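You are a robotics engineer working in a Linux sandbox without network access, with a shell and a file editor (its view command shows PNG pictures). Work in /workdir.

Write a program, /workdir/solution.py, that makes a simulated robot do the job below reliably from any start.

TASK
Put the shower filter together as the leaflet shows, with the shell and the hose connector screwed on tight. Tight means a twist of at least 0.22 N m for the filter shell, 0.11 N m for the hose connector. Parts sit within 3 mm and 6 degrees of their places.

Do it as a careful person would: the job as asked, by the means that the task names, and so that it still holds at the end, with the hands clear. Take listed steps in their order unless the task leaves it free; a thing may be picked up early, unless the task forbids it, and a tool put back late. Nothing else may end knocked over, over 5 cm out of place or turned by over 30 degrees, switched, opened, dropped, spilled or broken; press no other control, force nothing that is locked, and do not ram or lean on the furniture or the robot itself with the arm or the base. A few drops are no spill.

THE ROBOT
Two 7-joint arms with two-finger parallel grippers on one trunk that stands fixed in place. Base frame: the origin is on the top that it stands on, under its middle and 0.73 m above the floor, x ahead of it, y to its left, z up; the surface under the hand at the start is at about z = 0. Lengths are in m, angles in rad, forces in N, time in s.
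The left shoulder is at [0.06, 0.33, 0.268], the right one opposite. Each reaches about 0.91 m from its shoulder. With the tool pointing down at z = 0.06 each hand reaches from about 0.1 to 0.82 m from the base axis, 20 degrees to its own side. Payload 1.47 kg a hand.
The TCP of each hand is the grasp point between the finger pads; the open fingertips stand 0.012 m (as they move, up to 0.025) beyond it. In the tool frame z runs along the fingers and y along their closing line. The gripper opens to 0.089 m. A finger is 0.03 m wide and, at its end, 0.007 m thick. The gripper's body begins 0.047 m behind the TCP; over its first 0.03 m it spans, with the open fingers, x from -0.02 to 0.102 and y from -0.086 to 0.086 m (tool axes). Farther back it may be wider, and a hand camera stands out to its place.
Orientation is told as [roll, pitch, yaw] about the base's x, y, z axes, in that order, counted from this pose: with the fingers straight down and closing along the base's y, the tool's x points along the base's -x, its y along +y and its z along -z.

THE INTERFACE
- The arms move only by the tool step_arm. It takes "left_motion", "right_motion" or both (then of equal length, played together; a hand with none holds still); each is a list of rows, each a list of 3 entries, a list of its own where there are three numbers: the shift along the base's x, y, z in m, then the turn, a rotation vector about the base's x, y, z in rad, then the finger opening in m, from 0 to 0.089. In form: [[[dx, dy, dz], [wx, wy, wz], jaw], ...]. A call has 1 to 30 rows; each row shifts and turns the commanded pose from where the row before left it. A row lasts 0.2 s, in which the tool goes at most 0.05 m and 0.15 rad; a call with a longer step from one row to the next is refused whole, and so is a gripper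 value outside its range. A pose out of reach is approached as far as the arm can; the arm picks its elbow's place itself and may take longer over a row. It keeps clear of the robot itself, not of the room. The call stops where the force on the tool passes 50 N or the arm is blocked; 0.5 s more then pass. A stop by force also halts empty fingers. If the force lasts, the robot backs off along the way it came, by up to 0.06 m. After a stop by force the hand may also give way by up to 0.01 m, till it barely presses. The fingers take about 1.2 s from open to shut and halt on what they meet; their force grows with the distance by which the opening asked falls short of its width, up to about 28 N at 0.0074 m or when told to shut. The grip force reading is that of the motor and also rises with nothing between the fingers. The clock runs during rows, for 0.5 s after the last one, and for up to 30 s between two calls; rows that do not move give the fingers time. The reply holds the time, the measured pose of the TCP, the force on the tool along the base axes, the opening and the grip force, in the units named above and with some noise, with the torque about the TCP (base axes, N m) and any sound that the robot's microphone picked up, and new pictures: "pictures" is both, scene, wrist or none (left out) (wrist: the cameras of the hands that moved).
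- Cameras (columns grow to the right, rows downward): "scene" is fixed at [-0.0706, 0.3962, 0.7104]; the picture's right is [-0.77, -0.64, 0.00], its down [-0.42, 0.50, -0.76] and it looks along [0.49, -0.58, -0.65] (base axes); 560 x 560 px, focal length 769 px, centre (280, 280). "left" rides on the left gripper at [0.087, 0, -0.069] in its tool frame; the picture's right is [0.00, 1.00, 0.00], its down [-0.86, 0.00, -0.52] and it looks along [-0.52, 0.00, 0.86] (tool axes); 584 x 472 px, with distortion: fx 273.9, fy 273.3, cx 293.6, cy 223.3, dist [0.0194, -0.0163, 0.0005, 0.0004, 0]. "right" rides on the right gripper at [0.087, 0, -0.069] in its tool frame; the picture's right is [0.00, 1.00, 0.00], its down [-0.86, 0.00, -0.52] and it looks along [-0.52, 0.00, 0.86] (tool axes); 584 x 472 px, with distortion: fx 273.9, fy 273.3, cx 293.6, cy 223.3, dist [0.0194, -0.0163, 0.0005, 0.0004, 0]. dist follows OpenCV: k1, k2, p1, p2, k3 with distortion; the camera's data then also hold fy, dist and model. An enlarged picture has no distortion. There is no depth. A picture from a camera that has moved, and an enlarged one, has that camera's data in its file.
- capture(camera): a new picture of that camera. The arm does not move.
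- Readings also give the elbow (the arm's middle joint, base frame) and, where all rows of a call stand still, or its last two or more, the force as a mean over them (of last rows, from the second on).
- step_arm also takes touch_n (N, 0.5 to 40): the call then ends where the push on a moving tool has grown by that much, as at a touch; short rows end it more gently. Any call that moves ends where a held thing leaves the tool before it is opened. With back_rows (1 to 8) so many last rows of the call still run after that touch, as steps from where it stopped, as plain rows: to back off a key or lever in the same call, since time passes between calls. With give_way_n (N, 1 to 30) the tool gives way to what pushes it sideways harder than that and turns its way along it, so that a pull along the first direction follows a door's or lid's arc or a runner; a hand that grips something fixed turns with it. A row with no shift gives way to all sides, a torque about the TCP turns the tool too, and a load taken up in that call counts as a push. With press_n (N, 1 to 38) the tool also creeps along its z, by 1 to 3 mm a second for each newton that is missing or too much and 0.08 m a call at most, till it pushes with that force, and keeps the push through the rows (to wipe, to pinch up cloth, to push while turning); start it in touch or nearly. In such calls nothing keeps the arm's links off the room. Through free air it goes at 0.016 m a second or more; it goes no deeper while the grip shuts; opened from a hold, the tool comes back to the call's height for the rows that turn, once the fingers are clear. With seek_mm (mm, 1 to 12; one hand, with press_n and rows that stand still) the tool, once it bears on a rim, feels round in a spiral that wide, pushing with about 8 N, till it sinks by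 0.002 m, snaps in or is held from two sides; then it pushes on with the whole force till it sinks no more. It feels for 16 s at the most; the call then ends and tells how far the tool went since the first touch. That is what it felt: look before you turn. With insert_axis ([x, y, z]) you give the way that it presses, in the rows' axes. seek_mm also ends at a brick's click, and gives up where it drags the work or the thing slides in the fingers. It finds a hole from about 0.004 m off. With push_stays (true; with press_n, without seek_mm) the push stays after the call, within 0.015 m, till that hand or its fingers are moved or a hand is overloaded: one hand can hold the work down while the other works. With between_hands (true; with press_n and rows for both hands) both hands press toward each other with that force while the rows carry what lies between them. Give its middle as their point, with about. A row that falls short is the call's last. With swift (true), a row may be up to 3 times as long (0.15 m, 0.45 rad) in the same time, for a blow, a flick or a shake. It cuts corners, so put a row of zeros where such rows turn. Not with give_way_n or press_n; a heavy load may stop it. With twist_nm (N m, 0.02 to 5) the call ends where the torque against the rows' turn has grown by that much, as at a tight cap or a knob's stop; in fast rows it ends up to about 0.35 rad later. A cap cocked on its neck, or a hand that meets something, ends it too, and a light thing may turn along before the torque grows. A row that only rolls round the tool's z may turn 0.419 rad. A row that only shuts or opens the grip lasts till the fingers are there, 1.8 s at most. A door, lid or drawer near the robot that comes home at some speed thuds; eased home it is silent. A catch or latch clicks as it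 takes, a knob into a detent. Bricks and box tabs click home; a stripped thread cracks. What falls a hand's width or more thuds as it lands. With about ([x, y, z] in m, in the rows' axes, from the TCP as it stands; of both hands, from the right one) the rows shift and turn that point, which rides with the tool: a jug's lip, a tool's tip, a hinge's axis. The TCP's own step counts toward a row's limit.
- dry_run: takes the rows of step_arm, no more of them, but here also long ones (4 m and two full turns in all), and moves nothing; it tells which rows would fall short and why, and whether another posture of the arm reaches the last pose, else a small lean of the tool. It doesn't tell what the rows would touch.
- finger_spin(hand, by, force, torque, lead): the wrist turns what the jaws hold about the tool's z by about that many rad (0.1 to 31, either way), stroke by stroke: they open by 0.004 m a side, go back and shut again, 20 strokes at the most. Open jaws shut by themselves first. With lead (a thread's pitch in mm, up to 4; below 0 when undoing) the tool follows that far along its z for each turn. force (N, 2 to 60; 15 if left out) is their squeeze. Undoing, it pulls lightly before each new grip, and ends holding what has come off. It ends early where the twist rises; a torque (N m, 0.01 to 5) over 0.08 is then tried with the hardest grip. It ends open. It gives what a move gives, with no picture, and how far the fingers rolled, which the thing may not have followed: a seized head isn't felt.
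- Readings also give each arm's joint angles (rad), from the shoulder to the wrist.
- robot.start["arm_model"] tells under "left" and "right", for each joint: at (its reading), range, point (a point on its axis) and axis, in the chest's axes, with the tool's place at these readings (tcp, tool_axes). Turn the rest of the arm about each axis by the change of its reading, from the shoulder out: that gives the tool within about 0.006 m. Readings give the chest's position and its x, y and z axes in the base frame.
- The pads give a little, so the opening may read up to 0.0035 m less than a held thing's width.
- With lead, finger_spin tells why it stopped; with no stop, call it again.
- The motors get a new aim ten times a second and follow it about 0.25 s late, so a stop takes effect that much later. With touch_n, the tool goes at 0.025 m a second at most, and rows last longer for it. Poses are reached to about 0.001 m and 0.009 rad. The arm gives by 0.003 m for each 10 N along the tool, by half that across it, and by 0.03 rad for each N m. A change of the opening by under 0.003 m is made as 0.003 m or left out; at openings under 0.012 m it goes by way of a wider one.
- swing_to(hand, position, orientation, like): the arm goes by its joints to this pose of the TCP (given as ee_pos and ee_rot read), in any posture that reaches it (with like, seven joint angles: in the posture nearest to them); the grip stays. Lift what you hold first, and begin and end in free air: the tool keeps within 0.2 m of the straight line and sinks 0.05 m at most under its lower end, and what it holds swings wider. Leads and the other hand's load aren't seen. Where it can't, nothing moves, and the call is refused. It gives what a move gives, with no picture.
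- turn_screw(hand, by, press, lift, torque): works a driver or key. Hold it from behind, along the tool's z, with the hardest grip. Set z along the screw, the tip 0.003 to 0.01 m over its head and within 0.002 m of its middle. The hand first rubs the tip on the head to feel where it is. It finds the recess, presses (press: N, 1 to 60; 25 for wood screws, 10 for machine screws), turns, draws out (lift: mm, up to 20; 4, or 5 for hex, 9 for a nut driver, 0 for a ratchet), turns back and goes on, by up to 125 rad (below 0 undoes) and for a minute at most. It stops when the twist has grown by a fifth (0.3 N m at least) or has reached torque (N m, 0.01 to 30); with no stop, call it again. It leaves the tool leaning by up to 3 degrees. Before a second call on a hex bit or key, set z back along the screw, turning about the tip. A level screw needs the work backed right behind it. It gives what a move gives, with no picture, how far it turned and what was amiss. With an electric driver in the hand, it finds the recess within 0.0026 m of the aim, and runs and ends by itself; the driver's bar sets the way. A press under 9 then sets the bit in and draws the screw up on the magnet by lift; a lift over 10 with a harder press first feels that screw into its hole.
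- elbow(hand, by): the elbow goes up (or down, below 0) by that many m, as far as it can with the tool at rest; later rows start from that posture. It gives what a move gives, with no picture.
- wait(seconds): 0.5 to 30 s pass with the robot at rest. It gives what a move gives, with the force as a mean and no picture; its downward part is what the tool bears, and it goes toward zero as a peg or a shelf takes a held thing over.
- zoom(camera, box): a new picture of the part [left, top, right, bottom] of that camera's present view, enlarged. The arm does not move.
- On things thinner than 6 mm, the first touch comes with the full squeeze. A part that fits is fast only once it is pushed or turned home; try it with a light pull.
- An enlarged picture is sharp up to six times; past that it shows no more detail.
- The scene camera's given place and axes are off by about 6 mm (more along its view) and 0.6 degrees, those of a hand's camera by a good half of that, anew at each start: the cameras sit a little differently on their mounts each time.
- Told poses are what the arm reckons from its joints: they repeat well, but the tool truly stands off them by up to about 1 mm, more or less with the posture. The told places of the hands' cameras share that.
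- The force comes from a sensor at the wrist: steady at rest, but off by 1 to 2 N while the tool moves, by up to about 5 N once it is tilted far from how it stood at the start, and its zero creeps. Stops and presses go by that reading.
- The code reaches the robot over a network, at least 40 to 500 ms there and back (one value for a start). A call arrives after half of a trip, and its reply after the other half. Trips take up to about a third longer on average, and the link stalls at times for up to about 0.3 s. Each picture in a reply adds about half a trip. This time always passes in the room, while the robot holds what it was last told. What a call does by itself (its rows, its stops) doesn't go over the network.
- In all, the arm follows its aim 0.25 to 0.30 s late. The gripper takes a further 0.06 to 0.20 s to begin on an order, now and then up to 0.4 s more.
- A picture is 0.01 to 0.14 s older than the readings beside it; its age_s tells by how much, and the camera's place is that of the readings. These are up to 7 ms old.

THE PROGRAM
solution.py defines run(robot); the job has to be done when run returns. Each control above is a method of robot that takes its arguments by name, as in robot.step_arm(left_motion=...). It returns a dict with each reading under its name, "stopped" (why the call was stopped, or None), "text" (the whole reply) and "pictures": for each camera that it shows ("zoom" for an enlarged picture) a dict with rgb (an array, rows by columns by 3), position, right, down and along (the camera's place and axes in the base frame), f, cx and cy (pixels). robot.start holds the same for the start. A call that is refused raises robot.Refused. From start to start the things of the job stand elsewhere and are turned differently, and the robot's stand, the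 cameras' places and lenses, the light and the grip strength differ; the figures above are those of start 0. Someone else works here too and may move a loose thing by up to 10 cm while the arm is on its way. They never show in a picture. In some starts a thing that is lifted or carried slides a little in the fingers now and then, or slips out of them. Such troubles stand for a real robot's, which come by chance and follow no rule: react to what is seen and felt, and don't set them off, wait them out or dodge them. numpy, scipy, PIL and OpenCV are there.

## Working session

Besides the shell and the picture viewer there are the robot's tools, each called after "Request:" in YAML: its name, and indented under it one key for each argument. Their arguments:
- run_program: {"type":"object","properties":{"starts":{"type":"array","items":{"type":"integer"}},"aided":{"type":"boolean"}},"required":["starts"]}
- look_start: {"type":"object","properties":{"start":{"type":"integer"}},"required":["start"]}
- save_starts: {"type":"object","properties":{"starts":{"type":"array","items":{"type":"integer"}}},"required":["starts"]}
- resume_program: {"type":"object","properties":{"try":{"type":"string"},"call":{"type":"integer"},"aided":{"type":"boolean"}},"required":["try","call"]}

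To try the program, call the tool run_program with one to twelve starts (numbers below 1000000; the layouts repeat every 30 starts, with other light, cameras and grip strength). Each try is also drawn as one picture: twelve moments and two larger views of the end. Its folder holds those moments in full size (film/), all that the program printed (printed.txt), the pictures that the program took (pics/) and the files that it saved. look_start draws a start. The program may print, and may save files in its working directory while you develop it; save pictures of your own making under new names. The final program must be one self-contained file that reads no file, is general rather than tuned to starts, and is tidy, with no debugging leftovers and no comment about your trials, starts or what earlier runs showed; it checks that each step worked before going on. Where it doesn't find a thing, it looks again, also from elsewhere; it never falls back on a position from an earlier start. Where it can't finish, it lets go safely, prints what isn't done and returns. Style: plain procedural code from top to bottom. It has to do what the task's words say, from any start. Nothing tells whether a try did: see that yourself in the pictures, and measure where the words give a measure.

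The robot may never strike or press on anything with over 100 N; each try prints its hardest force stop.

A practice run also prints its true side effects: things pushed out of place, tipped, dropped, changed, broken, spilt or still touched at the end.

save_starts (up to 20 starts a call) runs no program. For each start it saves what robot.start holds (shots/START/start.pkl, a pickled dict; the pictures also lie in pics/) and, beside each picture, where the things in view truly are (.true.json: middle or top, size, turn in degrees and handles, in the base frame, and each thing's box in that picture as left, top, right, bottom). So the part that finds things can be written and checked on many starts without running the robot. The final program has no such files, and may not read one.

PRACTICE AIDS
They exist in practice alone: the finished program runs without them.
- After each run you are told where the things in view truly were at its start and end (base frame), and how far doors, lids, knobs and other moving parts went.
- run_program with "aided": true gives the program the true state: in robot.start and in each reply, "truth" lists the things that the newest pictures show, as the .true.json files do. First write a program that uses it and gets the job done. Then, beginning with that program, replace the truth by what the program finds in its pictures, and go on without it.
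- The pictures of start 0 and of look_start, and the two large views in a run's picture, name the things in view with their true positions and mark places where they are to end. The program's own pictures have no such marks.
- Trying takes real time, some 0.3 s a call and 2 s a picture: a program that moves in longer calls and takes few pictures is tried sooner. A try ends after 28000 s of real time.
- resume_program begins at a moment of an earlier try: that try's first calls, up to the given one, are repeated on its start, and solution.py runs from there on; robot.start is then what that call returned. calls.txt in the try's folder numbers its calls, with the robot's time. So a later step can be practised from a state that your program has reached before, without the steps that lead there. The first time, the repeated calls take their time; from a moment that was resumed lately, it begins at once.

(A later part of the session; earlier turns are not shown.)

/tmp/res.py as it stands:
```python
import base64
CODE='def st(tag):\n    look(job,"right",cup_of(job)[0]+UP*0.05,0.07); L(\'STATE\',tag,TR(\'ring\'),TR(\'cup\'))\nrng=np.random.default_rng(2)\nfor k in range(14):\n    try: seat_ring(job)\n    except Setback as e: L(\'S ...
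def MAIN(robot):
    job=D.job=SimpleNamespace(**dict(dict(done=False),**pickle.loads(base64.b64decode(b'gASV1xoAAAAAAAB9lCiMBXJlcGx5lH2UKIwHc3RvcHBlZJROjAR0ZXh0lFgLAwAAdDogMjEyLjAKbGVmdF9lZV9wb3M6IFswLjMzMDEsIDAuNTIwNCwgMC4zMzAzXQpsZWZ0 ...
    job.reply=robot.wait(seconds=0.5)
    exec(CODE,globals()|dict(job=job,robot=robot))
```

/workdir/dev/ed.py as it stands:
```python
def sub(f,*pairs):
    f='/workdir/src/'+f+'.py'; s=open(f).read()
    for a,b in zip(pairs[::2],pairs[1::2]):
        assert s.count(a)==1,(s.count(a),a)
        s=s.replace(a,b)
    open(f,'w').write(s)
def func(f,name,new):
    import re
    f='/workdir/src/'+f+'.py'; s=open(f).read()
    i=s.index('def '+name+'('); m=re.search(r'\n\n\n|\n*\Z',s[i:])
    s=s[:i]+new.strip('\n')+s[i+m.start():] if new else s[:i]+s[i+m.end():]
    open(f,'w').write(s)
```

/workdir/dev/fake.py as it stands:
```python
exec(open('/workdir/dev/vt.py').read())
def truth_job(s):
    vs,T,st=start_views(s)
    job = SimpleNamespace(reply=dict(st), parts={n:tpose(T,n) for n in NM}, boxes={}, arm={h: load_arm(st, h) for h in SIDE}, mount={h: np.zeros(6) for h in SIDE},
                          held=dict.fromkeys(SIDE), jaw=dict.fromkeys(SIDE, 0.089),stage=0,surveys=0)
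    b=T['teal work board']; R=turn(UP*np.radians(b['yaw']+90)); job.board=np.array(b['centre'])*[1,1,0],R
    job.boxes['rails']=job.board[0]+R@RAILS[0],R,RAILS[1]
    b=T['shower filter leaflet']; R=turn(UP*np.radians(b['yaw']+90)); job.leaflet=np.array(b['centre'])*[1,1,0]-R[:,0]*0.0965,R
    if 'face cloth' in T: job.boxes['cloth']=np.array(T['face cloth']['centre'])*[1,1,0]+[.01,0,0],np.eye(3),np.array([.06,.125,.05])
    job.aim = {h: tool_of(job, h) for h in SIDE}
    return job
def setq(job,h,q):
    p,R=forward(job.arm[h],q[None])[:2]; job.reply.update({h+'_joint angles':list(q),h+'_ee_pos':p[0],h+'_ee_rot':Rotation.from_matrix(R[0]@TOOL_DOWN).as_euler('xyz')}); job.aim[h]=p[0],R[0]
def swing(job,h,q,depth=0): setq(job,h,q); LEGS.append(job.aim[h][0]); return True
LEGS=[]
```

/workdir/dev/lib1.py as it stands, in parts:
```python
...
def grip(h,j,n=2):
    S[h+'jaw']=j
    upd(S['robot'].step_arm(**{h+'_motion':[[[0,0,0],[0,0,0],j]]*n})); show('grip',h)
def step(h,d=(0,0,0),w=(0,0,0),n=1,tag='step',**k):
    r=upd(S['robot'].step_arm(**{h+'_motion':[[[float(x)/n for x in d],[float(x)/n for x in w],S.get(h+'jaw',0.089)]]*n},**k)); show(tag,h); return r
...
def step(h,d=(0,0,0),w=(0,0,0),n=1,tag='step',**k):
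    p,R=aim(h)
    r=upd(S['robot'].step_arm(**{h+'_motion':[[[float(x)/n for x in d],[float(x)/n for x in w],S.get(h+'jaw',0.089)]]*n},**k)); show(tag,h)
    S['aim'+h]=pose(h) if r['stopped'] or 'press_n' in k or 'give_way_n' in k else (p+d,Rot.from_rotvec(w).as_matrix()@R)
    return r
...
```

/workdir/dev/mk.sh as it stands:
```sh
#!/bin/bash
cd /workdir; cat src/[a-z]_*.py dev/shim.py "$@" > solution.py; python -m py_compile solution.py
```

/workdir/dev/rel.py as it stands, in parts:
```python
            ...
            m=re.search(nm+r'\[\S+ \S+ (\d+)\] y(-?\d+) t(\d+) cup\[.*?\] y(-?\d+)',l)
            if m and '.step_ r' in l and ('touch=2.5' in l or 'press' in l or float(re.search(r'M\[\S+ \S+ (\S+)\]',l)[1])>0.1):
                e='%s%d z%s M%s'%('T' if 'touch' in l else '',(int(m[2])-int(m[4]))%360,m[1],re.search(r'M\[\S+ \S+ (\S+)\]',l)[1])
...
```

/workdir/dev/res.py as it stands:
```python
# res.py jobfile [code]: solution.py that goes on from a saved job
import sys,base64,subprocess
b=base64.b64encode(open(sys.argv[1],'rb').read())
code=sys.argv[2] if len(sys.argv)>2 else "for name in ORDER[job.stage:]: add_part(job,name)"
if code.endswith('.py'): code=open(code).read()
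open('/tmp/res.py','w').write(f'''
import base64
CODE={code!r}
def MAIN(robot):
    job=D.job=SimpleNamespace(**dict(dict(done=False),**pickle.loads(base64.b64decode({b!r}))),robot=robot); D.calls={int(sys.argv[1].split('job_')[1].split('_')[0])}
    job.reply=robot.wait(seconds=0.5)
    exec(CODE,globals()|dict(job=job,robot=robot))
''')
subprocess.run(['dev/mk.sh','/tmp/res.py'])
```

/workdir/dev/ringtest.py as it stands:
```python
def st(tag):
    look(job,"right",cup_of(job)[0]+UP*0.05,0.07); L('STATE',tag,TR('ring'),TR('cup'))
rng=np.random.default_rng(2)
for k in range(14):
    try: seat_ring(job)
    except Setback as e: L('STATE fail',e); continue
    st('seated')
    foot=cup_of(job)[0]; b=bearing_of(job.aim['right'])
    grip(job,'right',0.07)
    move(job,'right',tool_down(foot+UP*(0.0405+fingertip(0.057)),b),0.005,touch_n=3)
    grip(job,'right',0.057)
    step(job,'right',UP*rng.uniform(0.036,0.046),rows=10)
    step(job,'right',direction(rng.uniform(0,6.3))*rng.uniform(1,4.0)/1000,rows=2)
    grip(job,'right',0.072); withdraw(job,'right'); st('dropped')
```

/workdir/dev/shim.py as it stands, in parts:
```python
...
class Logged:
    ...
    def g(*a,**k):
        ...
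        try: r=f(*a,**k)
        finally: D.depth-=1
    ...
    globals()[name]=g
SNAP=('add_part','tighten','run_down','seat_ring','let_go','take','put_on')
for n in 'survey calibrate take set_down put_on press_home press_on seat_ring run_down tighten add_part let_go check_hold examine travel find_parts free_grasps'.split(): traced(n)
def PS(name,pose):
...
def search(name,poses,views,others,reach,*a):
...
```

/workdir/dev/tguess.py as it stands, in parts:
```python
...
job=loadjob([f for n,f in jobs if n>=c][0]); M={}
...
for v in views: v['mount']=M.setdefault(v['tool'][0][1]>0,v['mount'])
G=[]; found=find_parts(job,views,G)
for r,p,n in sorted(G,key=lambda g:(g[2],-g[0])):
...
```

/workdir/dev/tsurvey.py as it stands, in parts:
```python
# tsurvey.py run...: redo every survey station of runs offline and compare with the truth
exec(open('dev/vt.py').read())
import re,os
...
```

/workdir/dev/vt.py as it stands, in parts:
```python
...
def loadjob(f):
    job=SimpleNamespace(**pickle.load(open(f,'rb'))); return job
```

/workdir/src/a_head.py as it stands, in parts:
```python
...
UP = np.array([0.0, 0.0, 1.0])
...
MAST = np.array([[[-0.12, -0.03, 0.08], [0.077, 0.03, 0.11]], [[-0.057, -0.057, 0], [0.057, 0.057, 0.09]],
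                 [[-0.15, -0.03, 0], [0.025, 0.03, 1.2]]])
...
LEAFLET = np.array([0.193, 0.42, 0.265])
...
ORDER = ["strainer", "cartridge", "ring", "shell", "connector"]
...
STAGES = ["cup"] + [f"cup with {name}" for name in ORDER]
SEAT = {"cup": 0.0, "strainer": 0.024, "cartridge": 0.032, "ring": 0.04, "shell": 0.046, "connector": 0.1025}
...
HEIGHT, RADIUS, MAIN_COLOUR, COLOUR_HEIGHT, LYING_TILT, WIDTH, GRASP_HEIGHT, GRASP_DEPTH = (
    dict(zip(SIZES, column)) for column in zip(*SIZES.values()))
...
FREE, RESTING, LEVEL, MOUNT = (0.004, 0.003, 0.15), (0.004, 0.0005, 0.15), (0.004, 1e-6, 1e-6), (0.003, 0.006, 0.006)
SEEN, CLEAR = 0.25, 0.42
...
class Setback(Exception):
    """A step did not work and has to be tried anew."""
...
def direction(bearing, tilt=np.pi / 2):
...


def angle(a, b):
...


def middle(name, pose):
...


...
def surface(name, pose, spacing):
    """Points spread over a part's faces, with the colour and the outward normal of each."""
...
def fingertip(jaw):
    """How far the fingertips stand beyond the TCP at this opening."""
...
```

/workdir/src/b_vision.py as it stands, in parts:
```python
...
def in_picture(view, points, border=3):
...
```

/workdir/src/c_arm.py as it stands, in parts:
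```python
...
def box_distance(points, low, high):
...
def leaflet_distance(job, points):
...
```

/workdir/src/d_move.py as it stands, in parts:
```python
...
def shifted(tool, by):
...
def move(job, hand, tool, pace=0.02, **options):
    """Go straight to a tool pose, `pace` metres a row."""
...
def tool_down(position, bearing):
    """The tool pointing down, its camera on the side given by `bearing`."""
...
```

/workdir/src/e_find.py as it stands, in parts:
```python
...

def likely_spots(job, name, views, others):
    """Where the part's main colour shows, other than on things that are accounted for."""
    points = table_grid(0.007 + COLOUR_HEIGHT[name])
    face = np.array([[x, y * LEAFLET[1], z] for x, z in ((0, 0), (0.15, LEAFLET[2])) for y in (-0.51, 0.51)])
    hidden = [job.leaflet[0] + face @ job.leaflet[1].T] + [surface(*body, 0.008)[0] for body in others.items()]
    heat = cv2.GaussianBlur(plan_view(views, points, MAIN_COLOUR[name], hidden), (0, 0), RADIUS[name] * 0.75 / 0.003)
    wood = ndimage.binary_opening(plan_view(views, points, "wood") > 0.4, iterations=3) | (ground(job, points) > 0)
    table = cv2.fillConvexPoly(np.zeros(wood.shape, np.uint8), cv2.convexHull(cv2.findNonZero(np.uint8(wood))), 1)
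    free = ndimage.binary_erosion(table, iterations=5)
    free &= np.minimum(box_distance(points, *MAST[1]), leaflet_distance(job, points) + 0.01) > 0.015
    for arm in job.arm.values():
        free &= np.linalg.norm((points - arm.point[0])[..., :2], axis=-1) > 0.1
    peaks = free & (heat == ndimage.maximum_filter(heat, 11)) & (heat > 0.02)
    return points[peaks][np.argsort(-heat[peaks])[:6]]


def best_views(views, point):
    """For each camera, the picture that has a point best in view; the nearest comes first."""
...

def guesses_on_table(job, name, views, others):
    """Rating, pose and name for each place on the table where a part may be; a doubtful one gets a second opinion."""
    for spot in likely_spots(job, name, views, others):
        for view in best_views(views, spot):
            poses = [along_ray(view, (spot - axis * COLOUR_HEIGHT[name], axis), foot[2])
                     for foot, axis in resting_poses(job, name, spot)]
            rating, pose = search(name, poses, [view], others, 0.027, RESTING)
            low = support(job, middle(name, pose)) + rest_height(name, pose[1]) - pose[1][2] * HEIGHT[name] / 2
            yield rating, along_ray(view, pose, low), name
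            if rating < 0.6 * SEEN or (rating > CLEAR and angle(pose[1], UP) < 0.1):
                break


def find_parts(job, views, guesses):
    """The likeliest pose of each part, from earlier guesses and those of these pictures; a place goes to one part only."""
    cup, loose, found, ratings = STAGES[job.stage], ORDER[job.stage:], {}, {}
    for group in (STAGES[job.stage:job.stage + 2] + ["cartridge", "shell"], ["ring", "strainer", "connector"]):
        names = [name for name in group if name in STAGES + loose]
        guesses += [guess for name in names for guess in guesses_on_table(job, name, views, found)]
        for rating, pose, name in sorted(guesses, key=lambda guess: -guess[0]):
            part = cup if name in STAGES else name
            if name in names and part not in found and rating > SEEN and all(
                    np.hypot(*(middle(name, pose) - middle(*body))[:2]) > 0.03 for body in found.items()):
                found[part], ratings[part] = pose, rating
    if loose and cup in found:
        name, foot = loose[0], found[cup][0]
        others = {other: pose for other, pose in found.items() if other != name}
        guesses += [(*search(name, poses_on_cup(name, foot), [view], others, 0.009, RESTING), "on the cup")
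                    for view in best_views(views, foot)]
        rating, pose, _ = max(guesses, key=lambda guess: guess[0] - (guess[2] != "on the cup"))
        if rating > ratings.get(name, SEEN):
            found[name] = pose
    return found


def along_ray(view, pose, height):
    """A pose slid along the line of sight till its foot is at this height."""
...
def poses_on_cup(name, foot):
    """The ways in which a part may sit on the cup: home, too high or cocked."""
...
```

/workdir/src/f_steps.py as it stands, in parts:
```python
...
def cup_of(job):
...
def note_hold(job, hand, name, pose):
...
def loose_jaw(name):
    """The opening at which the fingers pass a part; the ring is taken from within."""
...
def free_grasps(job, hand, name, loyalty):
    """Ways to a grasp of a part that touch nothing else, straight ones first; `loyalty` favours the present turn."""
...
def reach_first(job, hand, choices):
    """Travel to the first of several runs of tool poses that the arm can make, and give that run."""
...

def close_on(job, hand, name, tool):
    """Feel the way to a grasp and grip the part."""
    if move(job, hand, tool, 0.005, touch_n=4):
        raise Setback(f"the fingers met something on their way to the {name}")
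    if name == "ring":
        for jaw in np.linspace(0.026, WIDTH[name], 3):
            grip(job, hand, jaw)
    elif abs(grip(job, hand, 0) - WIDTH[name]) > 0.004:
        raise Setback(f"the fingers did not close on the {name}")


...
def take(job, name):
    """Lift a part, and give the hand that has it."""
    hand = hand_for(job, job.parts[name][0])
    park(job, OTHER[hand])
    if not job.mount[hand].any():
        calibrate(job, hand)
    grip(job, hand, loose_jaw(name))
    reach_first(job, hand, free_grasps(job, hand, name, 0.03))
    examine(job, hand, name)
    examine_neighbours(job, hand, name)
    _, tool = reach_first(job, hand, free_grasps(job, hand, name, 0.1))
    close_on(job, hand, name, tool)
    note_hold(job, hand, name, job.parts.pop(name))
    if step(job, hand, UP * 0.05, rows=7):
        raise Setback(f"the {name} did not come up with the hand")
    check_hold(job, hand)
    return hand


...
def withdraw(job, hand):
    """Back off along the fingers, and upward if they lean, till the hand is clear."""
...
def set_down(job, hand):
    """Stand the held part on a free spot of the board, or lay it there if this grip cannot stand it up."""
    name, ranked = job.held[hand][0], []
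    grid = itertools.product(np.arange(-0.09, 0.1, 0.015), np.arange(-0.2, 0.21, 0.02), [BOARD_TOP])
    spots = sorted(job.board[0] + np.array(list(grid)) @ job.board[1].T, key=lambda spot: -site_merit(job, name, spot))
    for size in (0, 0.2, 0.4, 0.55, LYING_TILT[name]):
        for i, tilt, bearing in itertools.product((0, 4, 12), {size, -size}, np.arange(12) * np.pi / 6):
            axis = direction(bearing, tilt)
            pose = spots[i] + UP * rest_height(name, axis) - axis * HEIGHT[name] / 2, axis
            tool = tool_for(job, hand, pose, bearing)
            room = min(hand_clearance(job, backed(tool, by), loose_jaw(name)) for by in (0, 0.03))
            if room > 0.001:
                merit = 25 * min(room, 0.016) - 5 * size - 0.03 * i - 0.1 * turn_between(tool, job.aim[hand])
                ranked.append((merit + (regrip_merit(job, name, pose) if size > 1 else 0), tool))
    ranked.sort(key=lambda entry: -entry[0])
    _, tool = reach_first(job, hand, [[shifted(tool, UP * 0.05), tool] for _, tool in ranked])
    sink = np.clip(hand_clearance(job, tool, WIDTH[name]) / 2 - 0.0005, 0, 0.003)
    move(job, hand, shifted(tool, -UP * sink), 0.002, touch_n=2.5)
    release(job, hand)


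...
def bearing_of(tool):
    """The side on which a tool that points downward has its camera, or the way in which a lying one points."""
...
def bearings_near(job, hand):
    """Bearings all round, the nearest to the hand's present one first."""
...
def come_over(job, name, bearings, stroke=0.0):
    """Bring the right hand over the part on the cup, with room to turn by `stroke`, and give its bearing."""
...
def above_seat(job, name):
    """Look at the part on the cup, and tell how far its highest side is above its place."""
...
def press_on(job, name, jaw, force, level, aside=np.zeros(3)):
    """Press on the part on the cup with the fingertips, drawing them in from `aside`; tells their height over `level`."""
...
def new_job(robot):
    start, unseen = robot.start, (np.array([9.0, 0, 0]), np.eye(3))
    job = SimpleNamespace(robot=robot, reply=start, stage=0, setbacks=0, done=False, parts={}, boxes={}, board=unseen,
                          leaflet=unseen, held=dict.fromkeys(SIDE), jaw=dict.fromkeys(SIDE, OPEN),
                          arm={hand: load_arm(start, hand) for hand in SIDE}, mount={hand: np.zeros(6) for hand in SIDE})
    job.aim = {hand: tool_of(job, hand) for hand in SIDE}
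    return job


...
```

View /tmp/a.png

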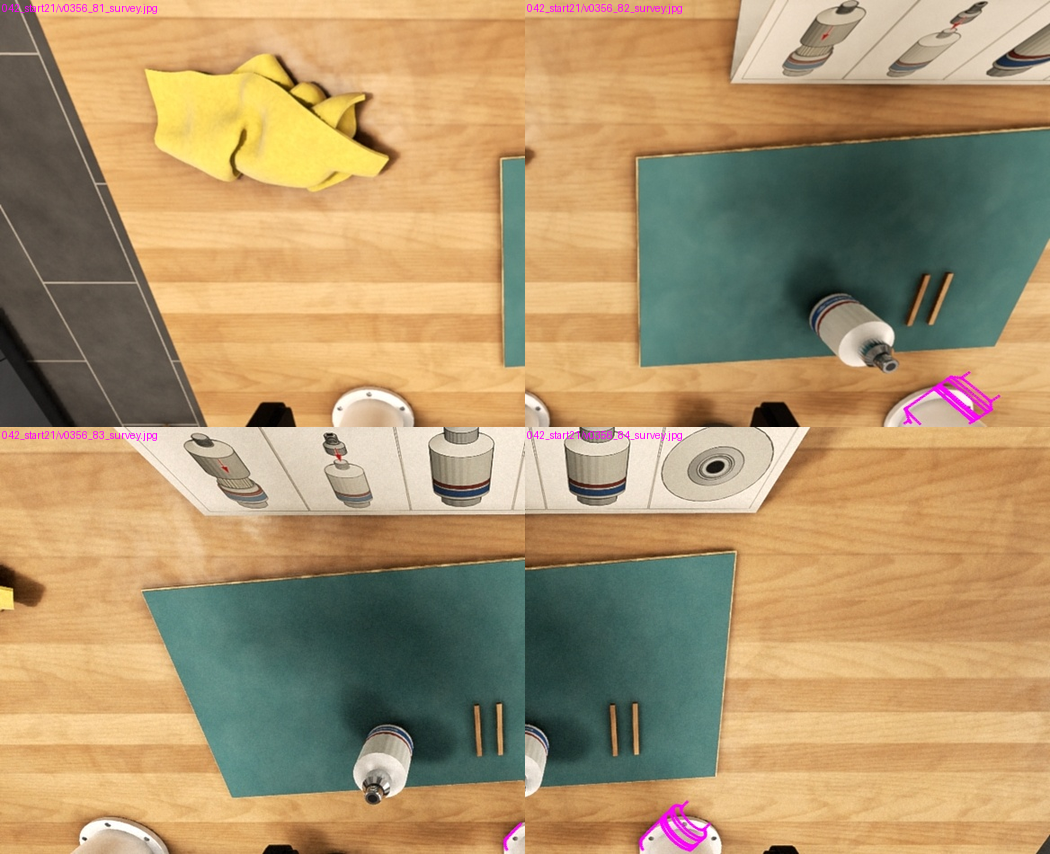

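```bash
cd /workdir && cat > /tmp/e.py <<'EOF'
exec(open('dev/ed.py').read())
sub('e_find','''def likely_spots(job''','''def vacant(job, points):
    """Which points are clear of the leaflet and of the robot's mast and feet."""
    feet = [np.linalg.norm((points - arm.point[0])[..., :2], axis=-1) - 0.085 for arm in job.arm.values()]
    return np.minimum.reduce([box_distance(points, *MAST[1]), leaflet_distance(job, points) + 0.01, *feet]) > 0.015


def likely_spots(job''',
'''    free = ndimage.binary_erosion(table, iterations=5)
    free &= np.minimum(box_distance(points, *MAST[1]), leaflet_distance(job, points) + 0.01) > 0.015
    for arm in job.arm.values():
        free &= np.linalg.norm((points - arm.point[0])[..., :2], axis=-1) > 0.1
''','''    free = ndimage.binary_erosion(table, iterations=5) & vacant(job, points)
''',
'''def guesses_on_table(job''','''def credit(job, name, rating, pose, view):
    """What a rated pose is worth: 0 if it cannot be believed, more if it is upright or where the part was before."""
    centre = middle(name, pose)
    rating *= in_picture(view, surface(name, pose, 0.008)[0]).mean() * vacant(job, centre)
    unmoved = name in job.parts and np.linalg.norm(middle(name, job.parts[name]) - centre) < 0.025
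    return rating * (rating > SEEN) * (1 + 0.3 * unmoved) * (1 + 0.3 * (angle(pose[1], UP) < 0.1))


def guesses_on_table(job''',
'''    """Rating, pose and name for each place''','''    """Credit, pose and name for each place''',
'''            yield rating, along_ray(view, pose, low), name
''','''            pose = along_ray(view, pose, low)
            yield credit(job, name, rating, pose, view), pose, name
''')
func('e_find','find_parts','''
def find_parts(job, views, guesses):
    """The likeliest pose of each part, from earlier guesses and those of these pictures; a place goes to one part only."""
    cup, loose, found, worths = STAGES[job.stage], ORDER[job.stage:], {}, {}
    for group in (STAGES[job.stage:job.stage + 2] + ["cartridge", "shell"], ["ring", "strainer", "connector"]):
        names = [name for name in group if name in STAGES + loose]
        guesses += [guess for name in names for guess in guesses_on_table(job, name, views, found)]
        for worth, pose, name in sorted(guesses, key=lambda guess: -guess[0]):
            part = cup if name in STAGES else name
            if name in names and part not in found and worth > 0 and all(
                    np.hypot(*(middle(name, pose) - middle(*body))[:2]) > 0.03 for body in found.items()):
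                found[part], worths[part] = pose, worth
    if loose and cup in found:
        name, foot = loose[0], found[cup][0]
        others = {other: pose for other, pose in found.items() if other != name}
        for view in best_views(views, foot):
            rating, pose = search(name, poses_on_cup(name, foot), [view], others, 0.009, RESTING)
            guesses.append((credit(job, name, rating, pose, view), pose, "on the cup"))
        worth, pose, _ = max((guess for guess in guesses if guess[2] == "on the cup"), key=lambda guess: guess[0])
        if worth > worths.get(name, 0):
            found[name] = pose
    return found
''')
func('f_steps','seat_ring','''
def centre_ring(job):
    """Take the cocked ring by its sides, lift it clear of the cup's rim and lower it again on the cup's axis."""
    centre, foot = middle("ring", job.parts["ring"]), cup_of(job)[0]
    tool = tool_down(centre + UP * (fingertip(0.057) - 0.006), bearing_of(job.aim["right"]))
    grip(job, "right", 0.07)
    move(job, "right", shifted(tool, UP * (job.aim["right"][0] - tool[0])))
    if not move(job, "right", tool, 0.005, touch_n=3):
        grip(job, "right", 0.057)
        step(job, "right", UP * 0.021, rows=6)
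        step(job, "right", (foot - centre) * [1, 1, 0], rows=2)
        step(job, "right", -UP * 0.021, rows=21, touch_n=7)
        grip(job, "right", 0.07)
    withdraw(job, "right")


def face_ring(job, quarter_turns):
    """Turn the closing line across the ring's slope, or by a quarter turn along it; gives the way down that slope."""
    low = np.arctan2(*job.parts["ring"][1][1::-1])
    bearings = low + np.pi * (quarter_turns / 2 + np.arange(2))
    come_over(job, "ring", sorted(bearings, key=lambda bearing: -np.cos(bearing - bearing_of(job.aim["right"]))))
    return direction(low)


def seat_ring(job):
    """Level the ring with one finger on its high side, draw it over the cup's rim and push it down the neck."""
    come_over(job, "ring", bearings_near(job, "right"))
    above_seat(job, "ring")
    for force in (8, 12, 5, 12, 8, 15):
        if angle(job.parts["ring"][1], UP) > 0.33:
            face_ring(job, 0)
            centre_ring(job)
            above_seat(job, "ring")
        low = face_ring(job, 1)
        on_neck = press_on(job, "ring", 0.051, force, HEIGHT["cup"], 0.0025 * low) < 0.003
        home = on_neck and press_on(job, "ring", 0.055, 4, SEAT["ring"] + HEIGHT["ring"]) < 0.002
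        withdraw(job, "right")
        if above_seat(job, "ring") < 0.0038 and home:
            return
    raise Setback("the ring does not go down onto the shoulder")
''')
s=open('dev/shim.py').read()
s=s.replace('press_on seat_ring run_down','press_on centre_ring seat_ring run_down')
open('dev/shim.py','w').write(s)
s=open('dev/ringtest.py').read().replace('uniform(1,4.0)','uniform(3,5.0)').replace('uniform(0.036,0.046)','uniform(0.02,0.03)').replace('range(14)','range(12)')
open('dev/ringtest.py','w').write(s)
EOF
python /tmp/e.py; python dev/tguess.py runs/042_start21 356; python dev/tguess.py runs/042_start21 60; python dev/res.py runs/042_start26/job_117_seat_ring.pkl dev/ringtest.py
```

```text
cup with connector   0.65 [ 257.86 -108.41   10.14] tilt 0
[ 0.06 -0.33  0.27] {'filter cup': [0.257, -0.109, 0.038]}
cartridge            1.11 [360.22  33.22   9.89] tilt 1
connector            0.93 [421.   -38.16  10.53] tilt 2
connector            0.67 [ 228.99 -104.78   10.94] tilt 4
connector            0.40 [533.13  77.2   20.67] tilt 112
cup                  0.98 [257.41 -98.69  10.27] tilt 1
cup                  0.92 [ 249.87 -101.53   15.63] tilt 15
cup                  0.61 [ 385.14 -108.15   17.15] tilt 19
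cup                  0.32 [ 386.6  -101.01   18.72] tilt 24
cup with strainer    0.41 [257.42 -98.46  10.31] tilt 1
cup with strainer    0.32 [ 261.86 -112.16   83.91] tilt 177
ring                 1.19 [ 271.4  -235.63   17.31] tilt 1
shell                1.39 [ 389.84 -120.57   10.21] tilt 0
shell                0.58 [ 247.68 -106.36   19.59] tilt 19
shell                0.34 [ 255.21 -102.02   18.21] tilt 16
strainer             1.15 [231.02   5.66  10.  ] tilt 0
[ 0.06 -0.33  0.27] {'filter cup': [0.256, -0.109, 0.038]}
```

Request:
resume_program:
  try: "042_start26"
  call: 117
  aided: true

```text
start 26: the program ran to its end; ended at 1204 s after 566 calls; force stops 0; side effects: none; picture: runs/043_start26/film.png
truly, at the start (base frame, m): filter cup middle [0.344, -0.433, 0.028], turned -37.0 degrees; strainer middle [0.194, 0.01, 0.035], turned -62.0 degrees; pleated cartridge middle [0.381, 0.036, 0.039], turned -23.0 degrees; sealing ring middle [0.273, -0.286, 0.02], turned -90.0 degrees; filter shell middle [0.43, -0.108, 0.045], turned 112.0 degrees; hose connector middle [0.448, -0.197, 0.028], turned 66.0 degrees; shower filter leaflet middle [0.59, -0.053, 0.133], turned -88.0 degrees; teal work board middle [0.328, -0.161, 0.009], turned -90.0 degrees
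truly, at the end (base frame, m): filter cup middle [0.277, -0.166, 0.038], turned -51.0 degrees; strainer middle [0.276, -0.167, 0.06], turned -57.0 degrees; pleated cartridge middle [0.275, -0.168, 0.072], turned -21.0 degrees; sealing ring middle [0.276, -0.169, 0.064], turned -64.0 degrees; filter shell middle [0.43, -0.108, 0.045], turned 112.0 degrees; hose connector middle [0.448, -0.197, 0.028], turned 66.0 degrees; teal work board middle [0.328, -0.161, 0.009], turned -90.0 degrees; shower filter leaflet middle [0.59, -0.053, 0.133], turned -88.0 degrees; face cloth middle [0.462, 0.393, 0.018], its own corners [[0.519, 0.395, 0.003], [0.496, 0.292, 0.018], [0.442, 0.271, 0.029], [0.519, 0.51, 0.003]], 29% lying open
```

```bash
cd /workdir && d=$(ls -d runs/*_start26 | tail -1); echo $d; grep "STATE\|press=[^4]\|Trace\|touch=7\|Error" $d/log.txt | sed 's/  */ /g; s/\.step_ r //; s/\] \[[-0-9. ]*\] F/] F/; s/M\[[^]]*\]//; s/ y-\?[0-9]*//g' | cut -c1-130
```

```text
runs/043_start26
 135 249 touch=7 [266.8 -166.7 77.4] F[1.2 1.4 1.4]  w58.0 g3 ring[265 -166 66] t4 cup[266 -166 38] t0
 150 273 press=8 [266.3 -167.3 87.4] F[-0.1 0.0 5.0]  w51.7 g1 ring[266 -165 53] t0 cup[266 -166 38] t0
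 151 277 press=8 [268.6 -166.1 85.2] F[-2.0 -1.0 9.0]  w53.6 g5 ring[268 -164 54] t2 cup[268 -165 39] t2
 170 313 press=12 [269.3 -164.0 78.2] F[-3.3 -2.9 11.8]  w51.7 g3 ring[270 -162 53] t0 cup[270 -163 38] t0
 171 316 press=12 [270.3 -164.3 78.1] F[-4.8 2.1 12.6]  w51.7 g27 ring[271 -162 53] t0 cup[271 -163 38] t0
 185 337 STATE seated ring[271 -162 53] t0 cup[271 -163 38] t0
 193 352 STATE dropped ring[269 -161 63] t21 cup[271 -163 38] t0
 204 374 press=8 [270.8 -161.6 93.1] F[0.8 -3.0 7.8]  w52.1 g2 ring[269 -160 68] t3 cup[271 -163 38] t0
 205 377 press=8 [273.1 -162.3 92.2] F[0.6 0.6 6.8]  w52.4 g3 ring[269 -160 67] t4 cup[271 -163 38] t0
 221 410 press=12 [271.4 -161.3 87.0] F[-1.1 -4.7 11.9]  w52.4 g4 ring[270 -163 53] t0 cup[271 -162 38] t0
 222 414 press=12 [272.6 -161.7 88.7] F[-5.0 1.3 14.6]  w47.7 g12 ring[271 -163 53] t1 cup[272 -162 38] t1
 236 437 STATE seated ring[272 -162 53] t0 cup[272 -162 38] t0
 244 452 STATE dropped ring[269 -164 63] t22 cup[272 -162 38] t0
 258 476 touch=7 [272.2 -163.0 79.5] F[-0.3 -0.7 -0.7]  w58.7 g5 ring[272 -162 64] t5 cup[272 -162 38] t0
 271 498 press=8 [273.7 -160.0 87.6] F[-2.4 -2.5 8.2]  w52.4 g3 ring[271 -162 53] t0 cup[272 -162 38] t0
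 272 501 press=8 [272.6 -162.3 87.3] F[-2.3 -1.8 7.1]  w52.4 g2 ring[271 -162 53] t0 cup[272 -162 38] t0
 286 522 STATE seated ring[272 -162 53] t0 cup[272 -162 38] t0
 294 536 STATE dropped ring[273 -161 62] t19 cup[272 -162 38] t0
 308 561 touch=7 [272.9 -162.7 77.9] F[-0.3 -0.5 -0.6]  w58.3 g3 ring[272 -162 62] t8 cup[272 -163 38] t0
 324 587 press=8 [273.7 -160.8 87.7] F[-3.0 -2.7 7.8]  w52.1 g2 ring[272 -162 53] t0 cup[273 -162 38] t0
 325 590 press=8 [273.8 -162.9 86.7] F[-1.5 -2.7 7.2]  w52.1 g2 ring[272 -162 53] t0 cup[273 -162 38] t0
 339 611 STATE seated ring[272 -162 53] t0 cup[273 -162 38] t0
 347 626 STATE dropped ring[270 -165 64] t23 cup[273 -163 38] t0
 361 651 touch=7 [273.4 -163.6 75.5] F[-0.7 -0.6 -0.6]  w58.7 g3 ring[274 -163 66] t7 cup[274 -164 38] t0
 377 678 press=8 [274.5 -162.7 87.2] F[-3.1 -2.5 8.1]  w52.1 g2 ring[274 -164 53] t0 cup[274 -164 38] t0
 378 682 press=8 [275.1 -164.2 87.7] F[-2.9 -0.4 10.6]  w50.0 g7 ring[274 -164 53] t0 cup[274 -164 38] t0
 392 704 STATE seated ring[274 -164 53] t0 cup[274 -163 38] t0
 400 718 STATE dropped ring[273 -167 65] t17 cup[274 -164 38] t0
 412 737 press=8 [275.4 -166.2 93.0] F[-3.4 -0.7 8.3]  w52.4 g3 ring[273 -169 68] t2 cup[274 -164 38] t0
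 413 740 press=8 [275.9 -163.4 92.3] F[-2.5 0.0 6.9]  w52.4 g2 ring[274 -169 68] t3 cup[275 -164 38] t0
 426 764 press=12 [276.2 -165.6 81.3] F[-1.9 -1.7 13.3]  w51.7 g27 ring[273 -168 65] t25 cup[275 -164 38] t1
 427 767 press=12 [276.3 -164.6 80.8] F[-2.7 -4.3 11.8]  w51.1 g27 ring[273 -166 63] t21 cup[275 -163 38] t0
 441 791 STATE seated ring[275 -162 53] t0 cup[275 -163 38] t0
 449 805 STATE dropped ring[274 -165 53] t0 cup[275 -165 38] t0
 461 825 press=8 [274.3 -166.8 81.6] F[-1.7 0.2 7.4]  w52.1 g16 ring[274 -165 53] t0 cup[275 -165 38] t0
 462 828 press=8 [275.1 -167.2 80.4] F[-4.9 0.7 7.5]  w52.1 g16 ring[275 -165 53] t1 cup[275 -166 38] t1
 476 849 STATE seated ring[275 -165 53] t0 cup[275 -166 38] t0
 484 864 STATE dropped ring[276 -165 53] t0 cup[276 -166 38] t0
 496 884 press=8 [276.0 -167.3 86.8] F[-0.6 1.2 4.6]  w52.8 g2 ring[276 -165 53] t0 cup[276 -166 38] t0
 497 888 press=8 [277.4 -165.5 85.5] F[-1.7 -0.1 5.9]  w54.3 g3 ring[277 -165 53] t1 cup[276 -165 38] t1
 511 910 STATE seated ring[276 -165 53] t0 cup[275 -165 38] t0
 519 925 STATE dropped ring[277 -168 63] t21 cup[275 -165 38] t0
 536 955 touch=7 [276.3 -166.4 77.9] F[-0.6 -0.5 -1.1]  w59.3 g5 ring[275 -164 63] t1 cup[275 -165 38] t0
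 552 982 press=8 [275.7 -165.7 82.1] F[-0.2 -2.3 6.9]  w52.1 g16 ring[275 -165 53] t0 cup[275 -165 38] t0
 553 985 press=8 [276.0 -166.0 80.7] F[-2.2 1.9 7.8]  w52.1 g16 ring[275 -165 53] t0 cup[275 -165 38] t0
 567 1006 STATE seated ring[276 -165 53] t0 cup[276 -165 38] t0
 575 1020 STATE dropped ring[275 -167 63] t19 cup[276 -165 38] t0
 587 1040 press=8 [276.6 -167.1 92.4] F[-1.7 1.6 7.6]  w51.7 g2 ring[275 -166 67] t2 cup[276 -166 38] t0
 588 1043 press=8 [277.3 -166.6 84.4] F[-0.8 -1.0 2.5]  w52.1 g4 ring[276 -165 53] t0 cup[276 -166 38] t0
 602 1065 STATE seated ring[277 -165 53] t0 cup[276 -166 38] t0
 610 1079 STATE dropped ring[275 -165 63] t20 cup[276 -167 38] t0
 622 1099 press=8 [276.2 -166.1 92.9] F[-0.1 -3.3 7.5]  w52.1 g3 ring[275 -166 62] t13 cup[276 -166 38] t0
 623 1102 press=8 [276.6 -166.9 86.2] F[-0.6 -0.8 2.0]  w51.1 g1 ring[276 -167 53] t0 cup[276 -166 38] t0
 637 1124 STATE seated ring[276 -166 53] t0 cup[276 -166 38] t0
 645 1139 STATE dropped ring[277 -168 63] t21 cup[276 -166 38] t0
 660 1164 press=8 [278.5 -167.5 87.8] F[-4.2 -0.9 8.0]  w52.4 g5 ring[276 -166 61] t11 cup[276 -166 38] t0
 661 1167 press=8 [278.2 -167.1 87.7] F[0.4 -3.5 9.3]  w52.1 g5 ring[276 -165 61] t11 cup[276 -166 38] t1
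 675 1189 STATE seated ring[276 -166 53] t0 cup[276 -166 38] t0
 683 1204 STATE dropped ring[276 -169 64] t22 cup[277 -166 38] t0
```

```bash
cd /workdir && cat > /tmp/e.py <<'EOF'
exec(open('dev/ed.py').read())
func('f_steps','seat_ring','''
def seat_ring(job):
    """Level the ring with one finger on its high side, draw it over the cup's rim and push it down the neck."""
    come_over(job, "ring", bearings_near(job, "right"))
    high = above_seat(job, "ring")
    for force in (8, 12, 5, 12):
        if angle(job.parts["ring"][1], UP) > (0.33 if force == 8 else 0.27):
            face_ring(job, 0)
            centre_ring(job)
            high = above_seat(job, "ring")
        if press_on(job, "ring", 0.051, force, HEIGHT["cup"], 0.0025 * face_ring(job, 1)) < 0.003:
            high = min(high, press_on(job, "ring", 0.056, 4, SEAT["ring"] + HEIGHT["ring"]))
        withdraw(job, "right")
        before, high = high, above_seat(job, "ring")
        if max(before, high) < 0.0038:
            return
    raise Setback("the ring does not go down onto the shoulder")
''')
sub('e_find','''    face = np.array([[x, y * LEAFLET[1], z] for x, z in ((0, 0), (0.15, LEAFLET[2])) for y in (-0.51, 0.51)])
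    hidden = [job.leaflet[0] + face @''','''    wedge = LEAFLET * [[x, y, z] for x, z in ((0, 0), (0.78, 1), (1, 0)) for y in (-0.51, 0.51)]
    hidden = [job.leaflet[0] + wedge @''',
'''    unmoved = name in job.parts and np.linalg.norm(middle(name, job.parts[name]) - centre) < 0.025
    return rating * (rating > SEEN) * (1 + 0.3 * unmoved) * (1 + 0.3 * (angle(pose[1], UP) < 0.1))
''','''    unmoved = name in job.parts and np.linalg.norm(middle(name, job.parts[name]) - centre) < 0.025
    misses = sum(other == name and np.linalg.norm(place - centre) < 0.025 for other, place in job.missed)
    return rating * (rating > SEEN) * (1 + 0.3 * unmoved) * (1 + 0.3 * (angle(pose[1], UP) < 0.1)) * 0.7 ** misses
''',
'''more if it is upright or where the part was before."""''','''more if upright or unmoved, less if tried in vain."""''',
'''            if name in names and part not in found and worth > 0 and all(
                    np.hypot(*(middle(name, pose) - middle(*body))[:2]) > 0.03 for body in found.items()):
''','''            if name in names and part not in found and worth > 0 and all(apart((name, pose), b) for b in found.items()):
''',
'''def find_parts(job''','''def apart(a, b):
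    """Whether two parts, each given as name and pose, have room beside each other."""
    return np.hypot(*(middle(*a) - middle(*b))[:2]) > min(0.8 * (RADIUS[a[0]] + RADIUS[b[0]]), 0.036)


def find_parts(job''')
sub('f_steps','''    grip(job, hand, loose_jaw(name))
    reach_first(job, hand, free_grasps(job, hand, name, 0.03))
''','''    job.missed.append((name, middle(name, job.parts[name])))
    grip(job, hand, loose_jaw(name))
    reach_first(job, hand, free_grasps(job, hand, name, 0.03))
''','''    close_on(job, hand, name, tool)
    note_hold(''','''    close_on(job, hand, name, tool)
    job.missed.pop()
    note_hold(''','parts={}, boxes={}, board=unseen,\n                          leaflet=unseen,','parts={}, boxes={}, missed=[],\n                          board=unseen, leaflet=unseen,')
s=open('dev/vt.py').read().replace("SimpleNamespace(**pickle.load(open(f,'rb')))","SimpleNamespace(**{'missed':[],**pickle.load(open(f,'rb'))})"); open('dev/vt.py','w').write(s)
s=open('dev/res.py').read().replace("dict(done=False)","dict(done=False,missed=[])"); open('dev/res.py','w').write(s)
s=open('dev/tsurvey.py').read().replace("M={}\n","M={}; job.parts={}\n").replace("""            if e>9""","""            fg=[g for g in G if g[2]==n and np.linalg.norm(middle(n,g[1])-middle(n,found[n]))>0.04 and all(apart((n,g[1]),b) for b in found.items() if b[0]!=n)]
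            fg=max(fg+[(0,)],key=lambda g:g[0])
            if fg[0]>0.4*r: out.append('%s r%.2f rival %.2f %s'%(n,r,fg[0],fg[1][0]*1000))
            if e>9"""); open('dev/tsurvey.py','w').write(s)
EOF
python /tmp/e.py; grep -n "SimpleNamespace\|new_job" dev/fake.py; export OMP_NUM_THREADS=1; (timeout 560 python dev/tsurvey.py runs/042_start* runs/034_start{0,1} > /tmp/o1 2>&1 &); timeout 560 python dev/tsurvey.py runs/034_start{5,14,15,16,17} runs/033_start{3,4,6,7,8,9,10,11,13} > /tmp/o2 2>&1; sleep 5; cat /tmp/o1 /tmp/o2 | grep -v "s $"; cat /tmp/o1 /tmp/o2 | wc -l
```

```text
4:    job = SimpleNamespace(reply=dict(st), parts={n:tpose(T,n) for n in NM}, boxes={}, arm={h: load_arm(st, h) for h in SIDE}, mount={h: np.zeros(6) for h in SIDE},
042_start20 12 stage 0 16s ring r0.97 e10 t1/0
042_start21 60 stage 0 16s cup r0.75 e10 t1/0
042_start25 12 stage 0 14s cup r1.00 e10 t1/0
042_start25 354 stage 5 5s cup with connector r0.91 e10 t1/0
042_start26 669 stage 2 13s ring r0.89 e11 t4/22
034_start15 12 stage 0 16s strainer r0.60 e10 t1/0
034_start17 12 stage 0 13s strainer r0.55 e12 t23/24; ring r0.98 e10 t1/0
033_start8 12 stage 0 13s connector r0.63 rival 0.28 [ 86.04 460.37   5.89]
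033_start11 12 stage 0 16s connector MISSING
74
```

```bash
cd /workdir && sed -i 's/boxes={}, arm=/boxes={}, missed=[], arm=/' dev/fake.py && dev/mk.sh; cat > dev/sum.sh <<'EOF'
#!/bin/bash
# sum.sh run: prints and the end truth of each try
for d in /workdir/runs/$1_start*; do echo "$(basename $d): $(grep -c REFUSED $d/log.txt) refused; $(grep -c centre_ring $d/log.txt) centred; $(grep -c 'press_on ring 0.051' $d/log.txt) ring rounds; $(grep -ci 'thud\|crack' $d/log.txt) sounds; $(grep END $d/log.txt)"; grep "PRINT Try\|thud\|crack" $d/log.txt | sed 's/  */ /g' | cut -c1-260; done
EOF
chmod +x dev/sum.sh; dev/sum.sh 042 | cut -c1-200
```

```text
042_start18: 0 refused; 0 centred; 1 ring rounds; 0 sounds;  352 777 END cpu 51 rss 397
042_start19: 0 refused; 0 centred; 1 ring rounds; 0 sounds;  368 838 END cpu 51 rss 396
042_start20: 0 refused; 0 centred; 1 ring rounds; 0 sounds;  354 655 END cpu 50 rss 395
042_start21: 71 refused; 0 centred; 1 ring rounds; 0 sounds;  495 885 END cpu 89 rss 399
 48 98 PRINT Trying again: the fingers did not close on the strainer.
 469 851 PRINT Trying again: the right hand finds no free way to its work.
042_start22: 0 refused; 0 centred; 1 ring rounds; 0 sounds;  356 770 END cpu 51 rss 390
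042_start23: 0 refused; 0 centred; 3 ring rounds; 0 sounds;  365 779 END cpu 52 rss 398
042_start25: 0 refused; 0 centred; 1 ring rounds; 0 sounds;  360 772 END cpu 51 rss 398
042_start26: 0 refused; 0 centred; 36 ring rounds; 0 sounds;  949 1871 END cpu 160 rss 426
 246 467 PRINT Trying again: the ring does not go down onto the shoulder.
 379 734 PRINT Trying again: the ring does not go down onto the shoulder.
 518 1013 PRINT Trying again: the ring does not go down onto the shoulder.
 657 1289 PRINT Trying again: the ring does not go down onto the shoulder.
 811 1597 PRINT Trying again: the ring does not go down onto the shoulder.
 944 1864 PRINT Trying again: the ring does not go down onto the shoulder.
```

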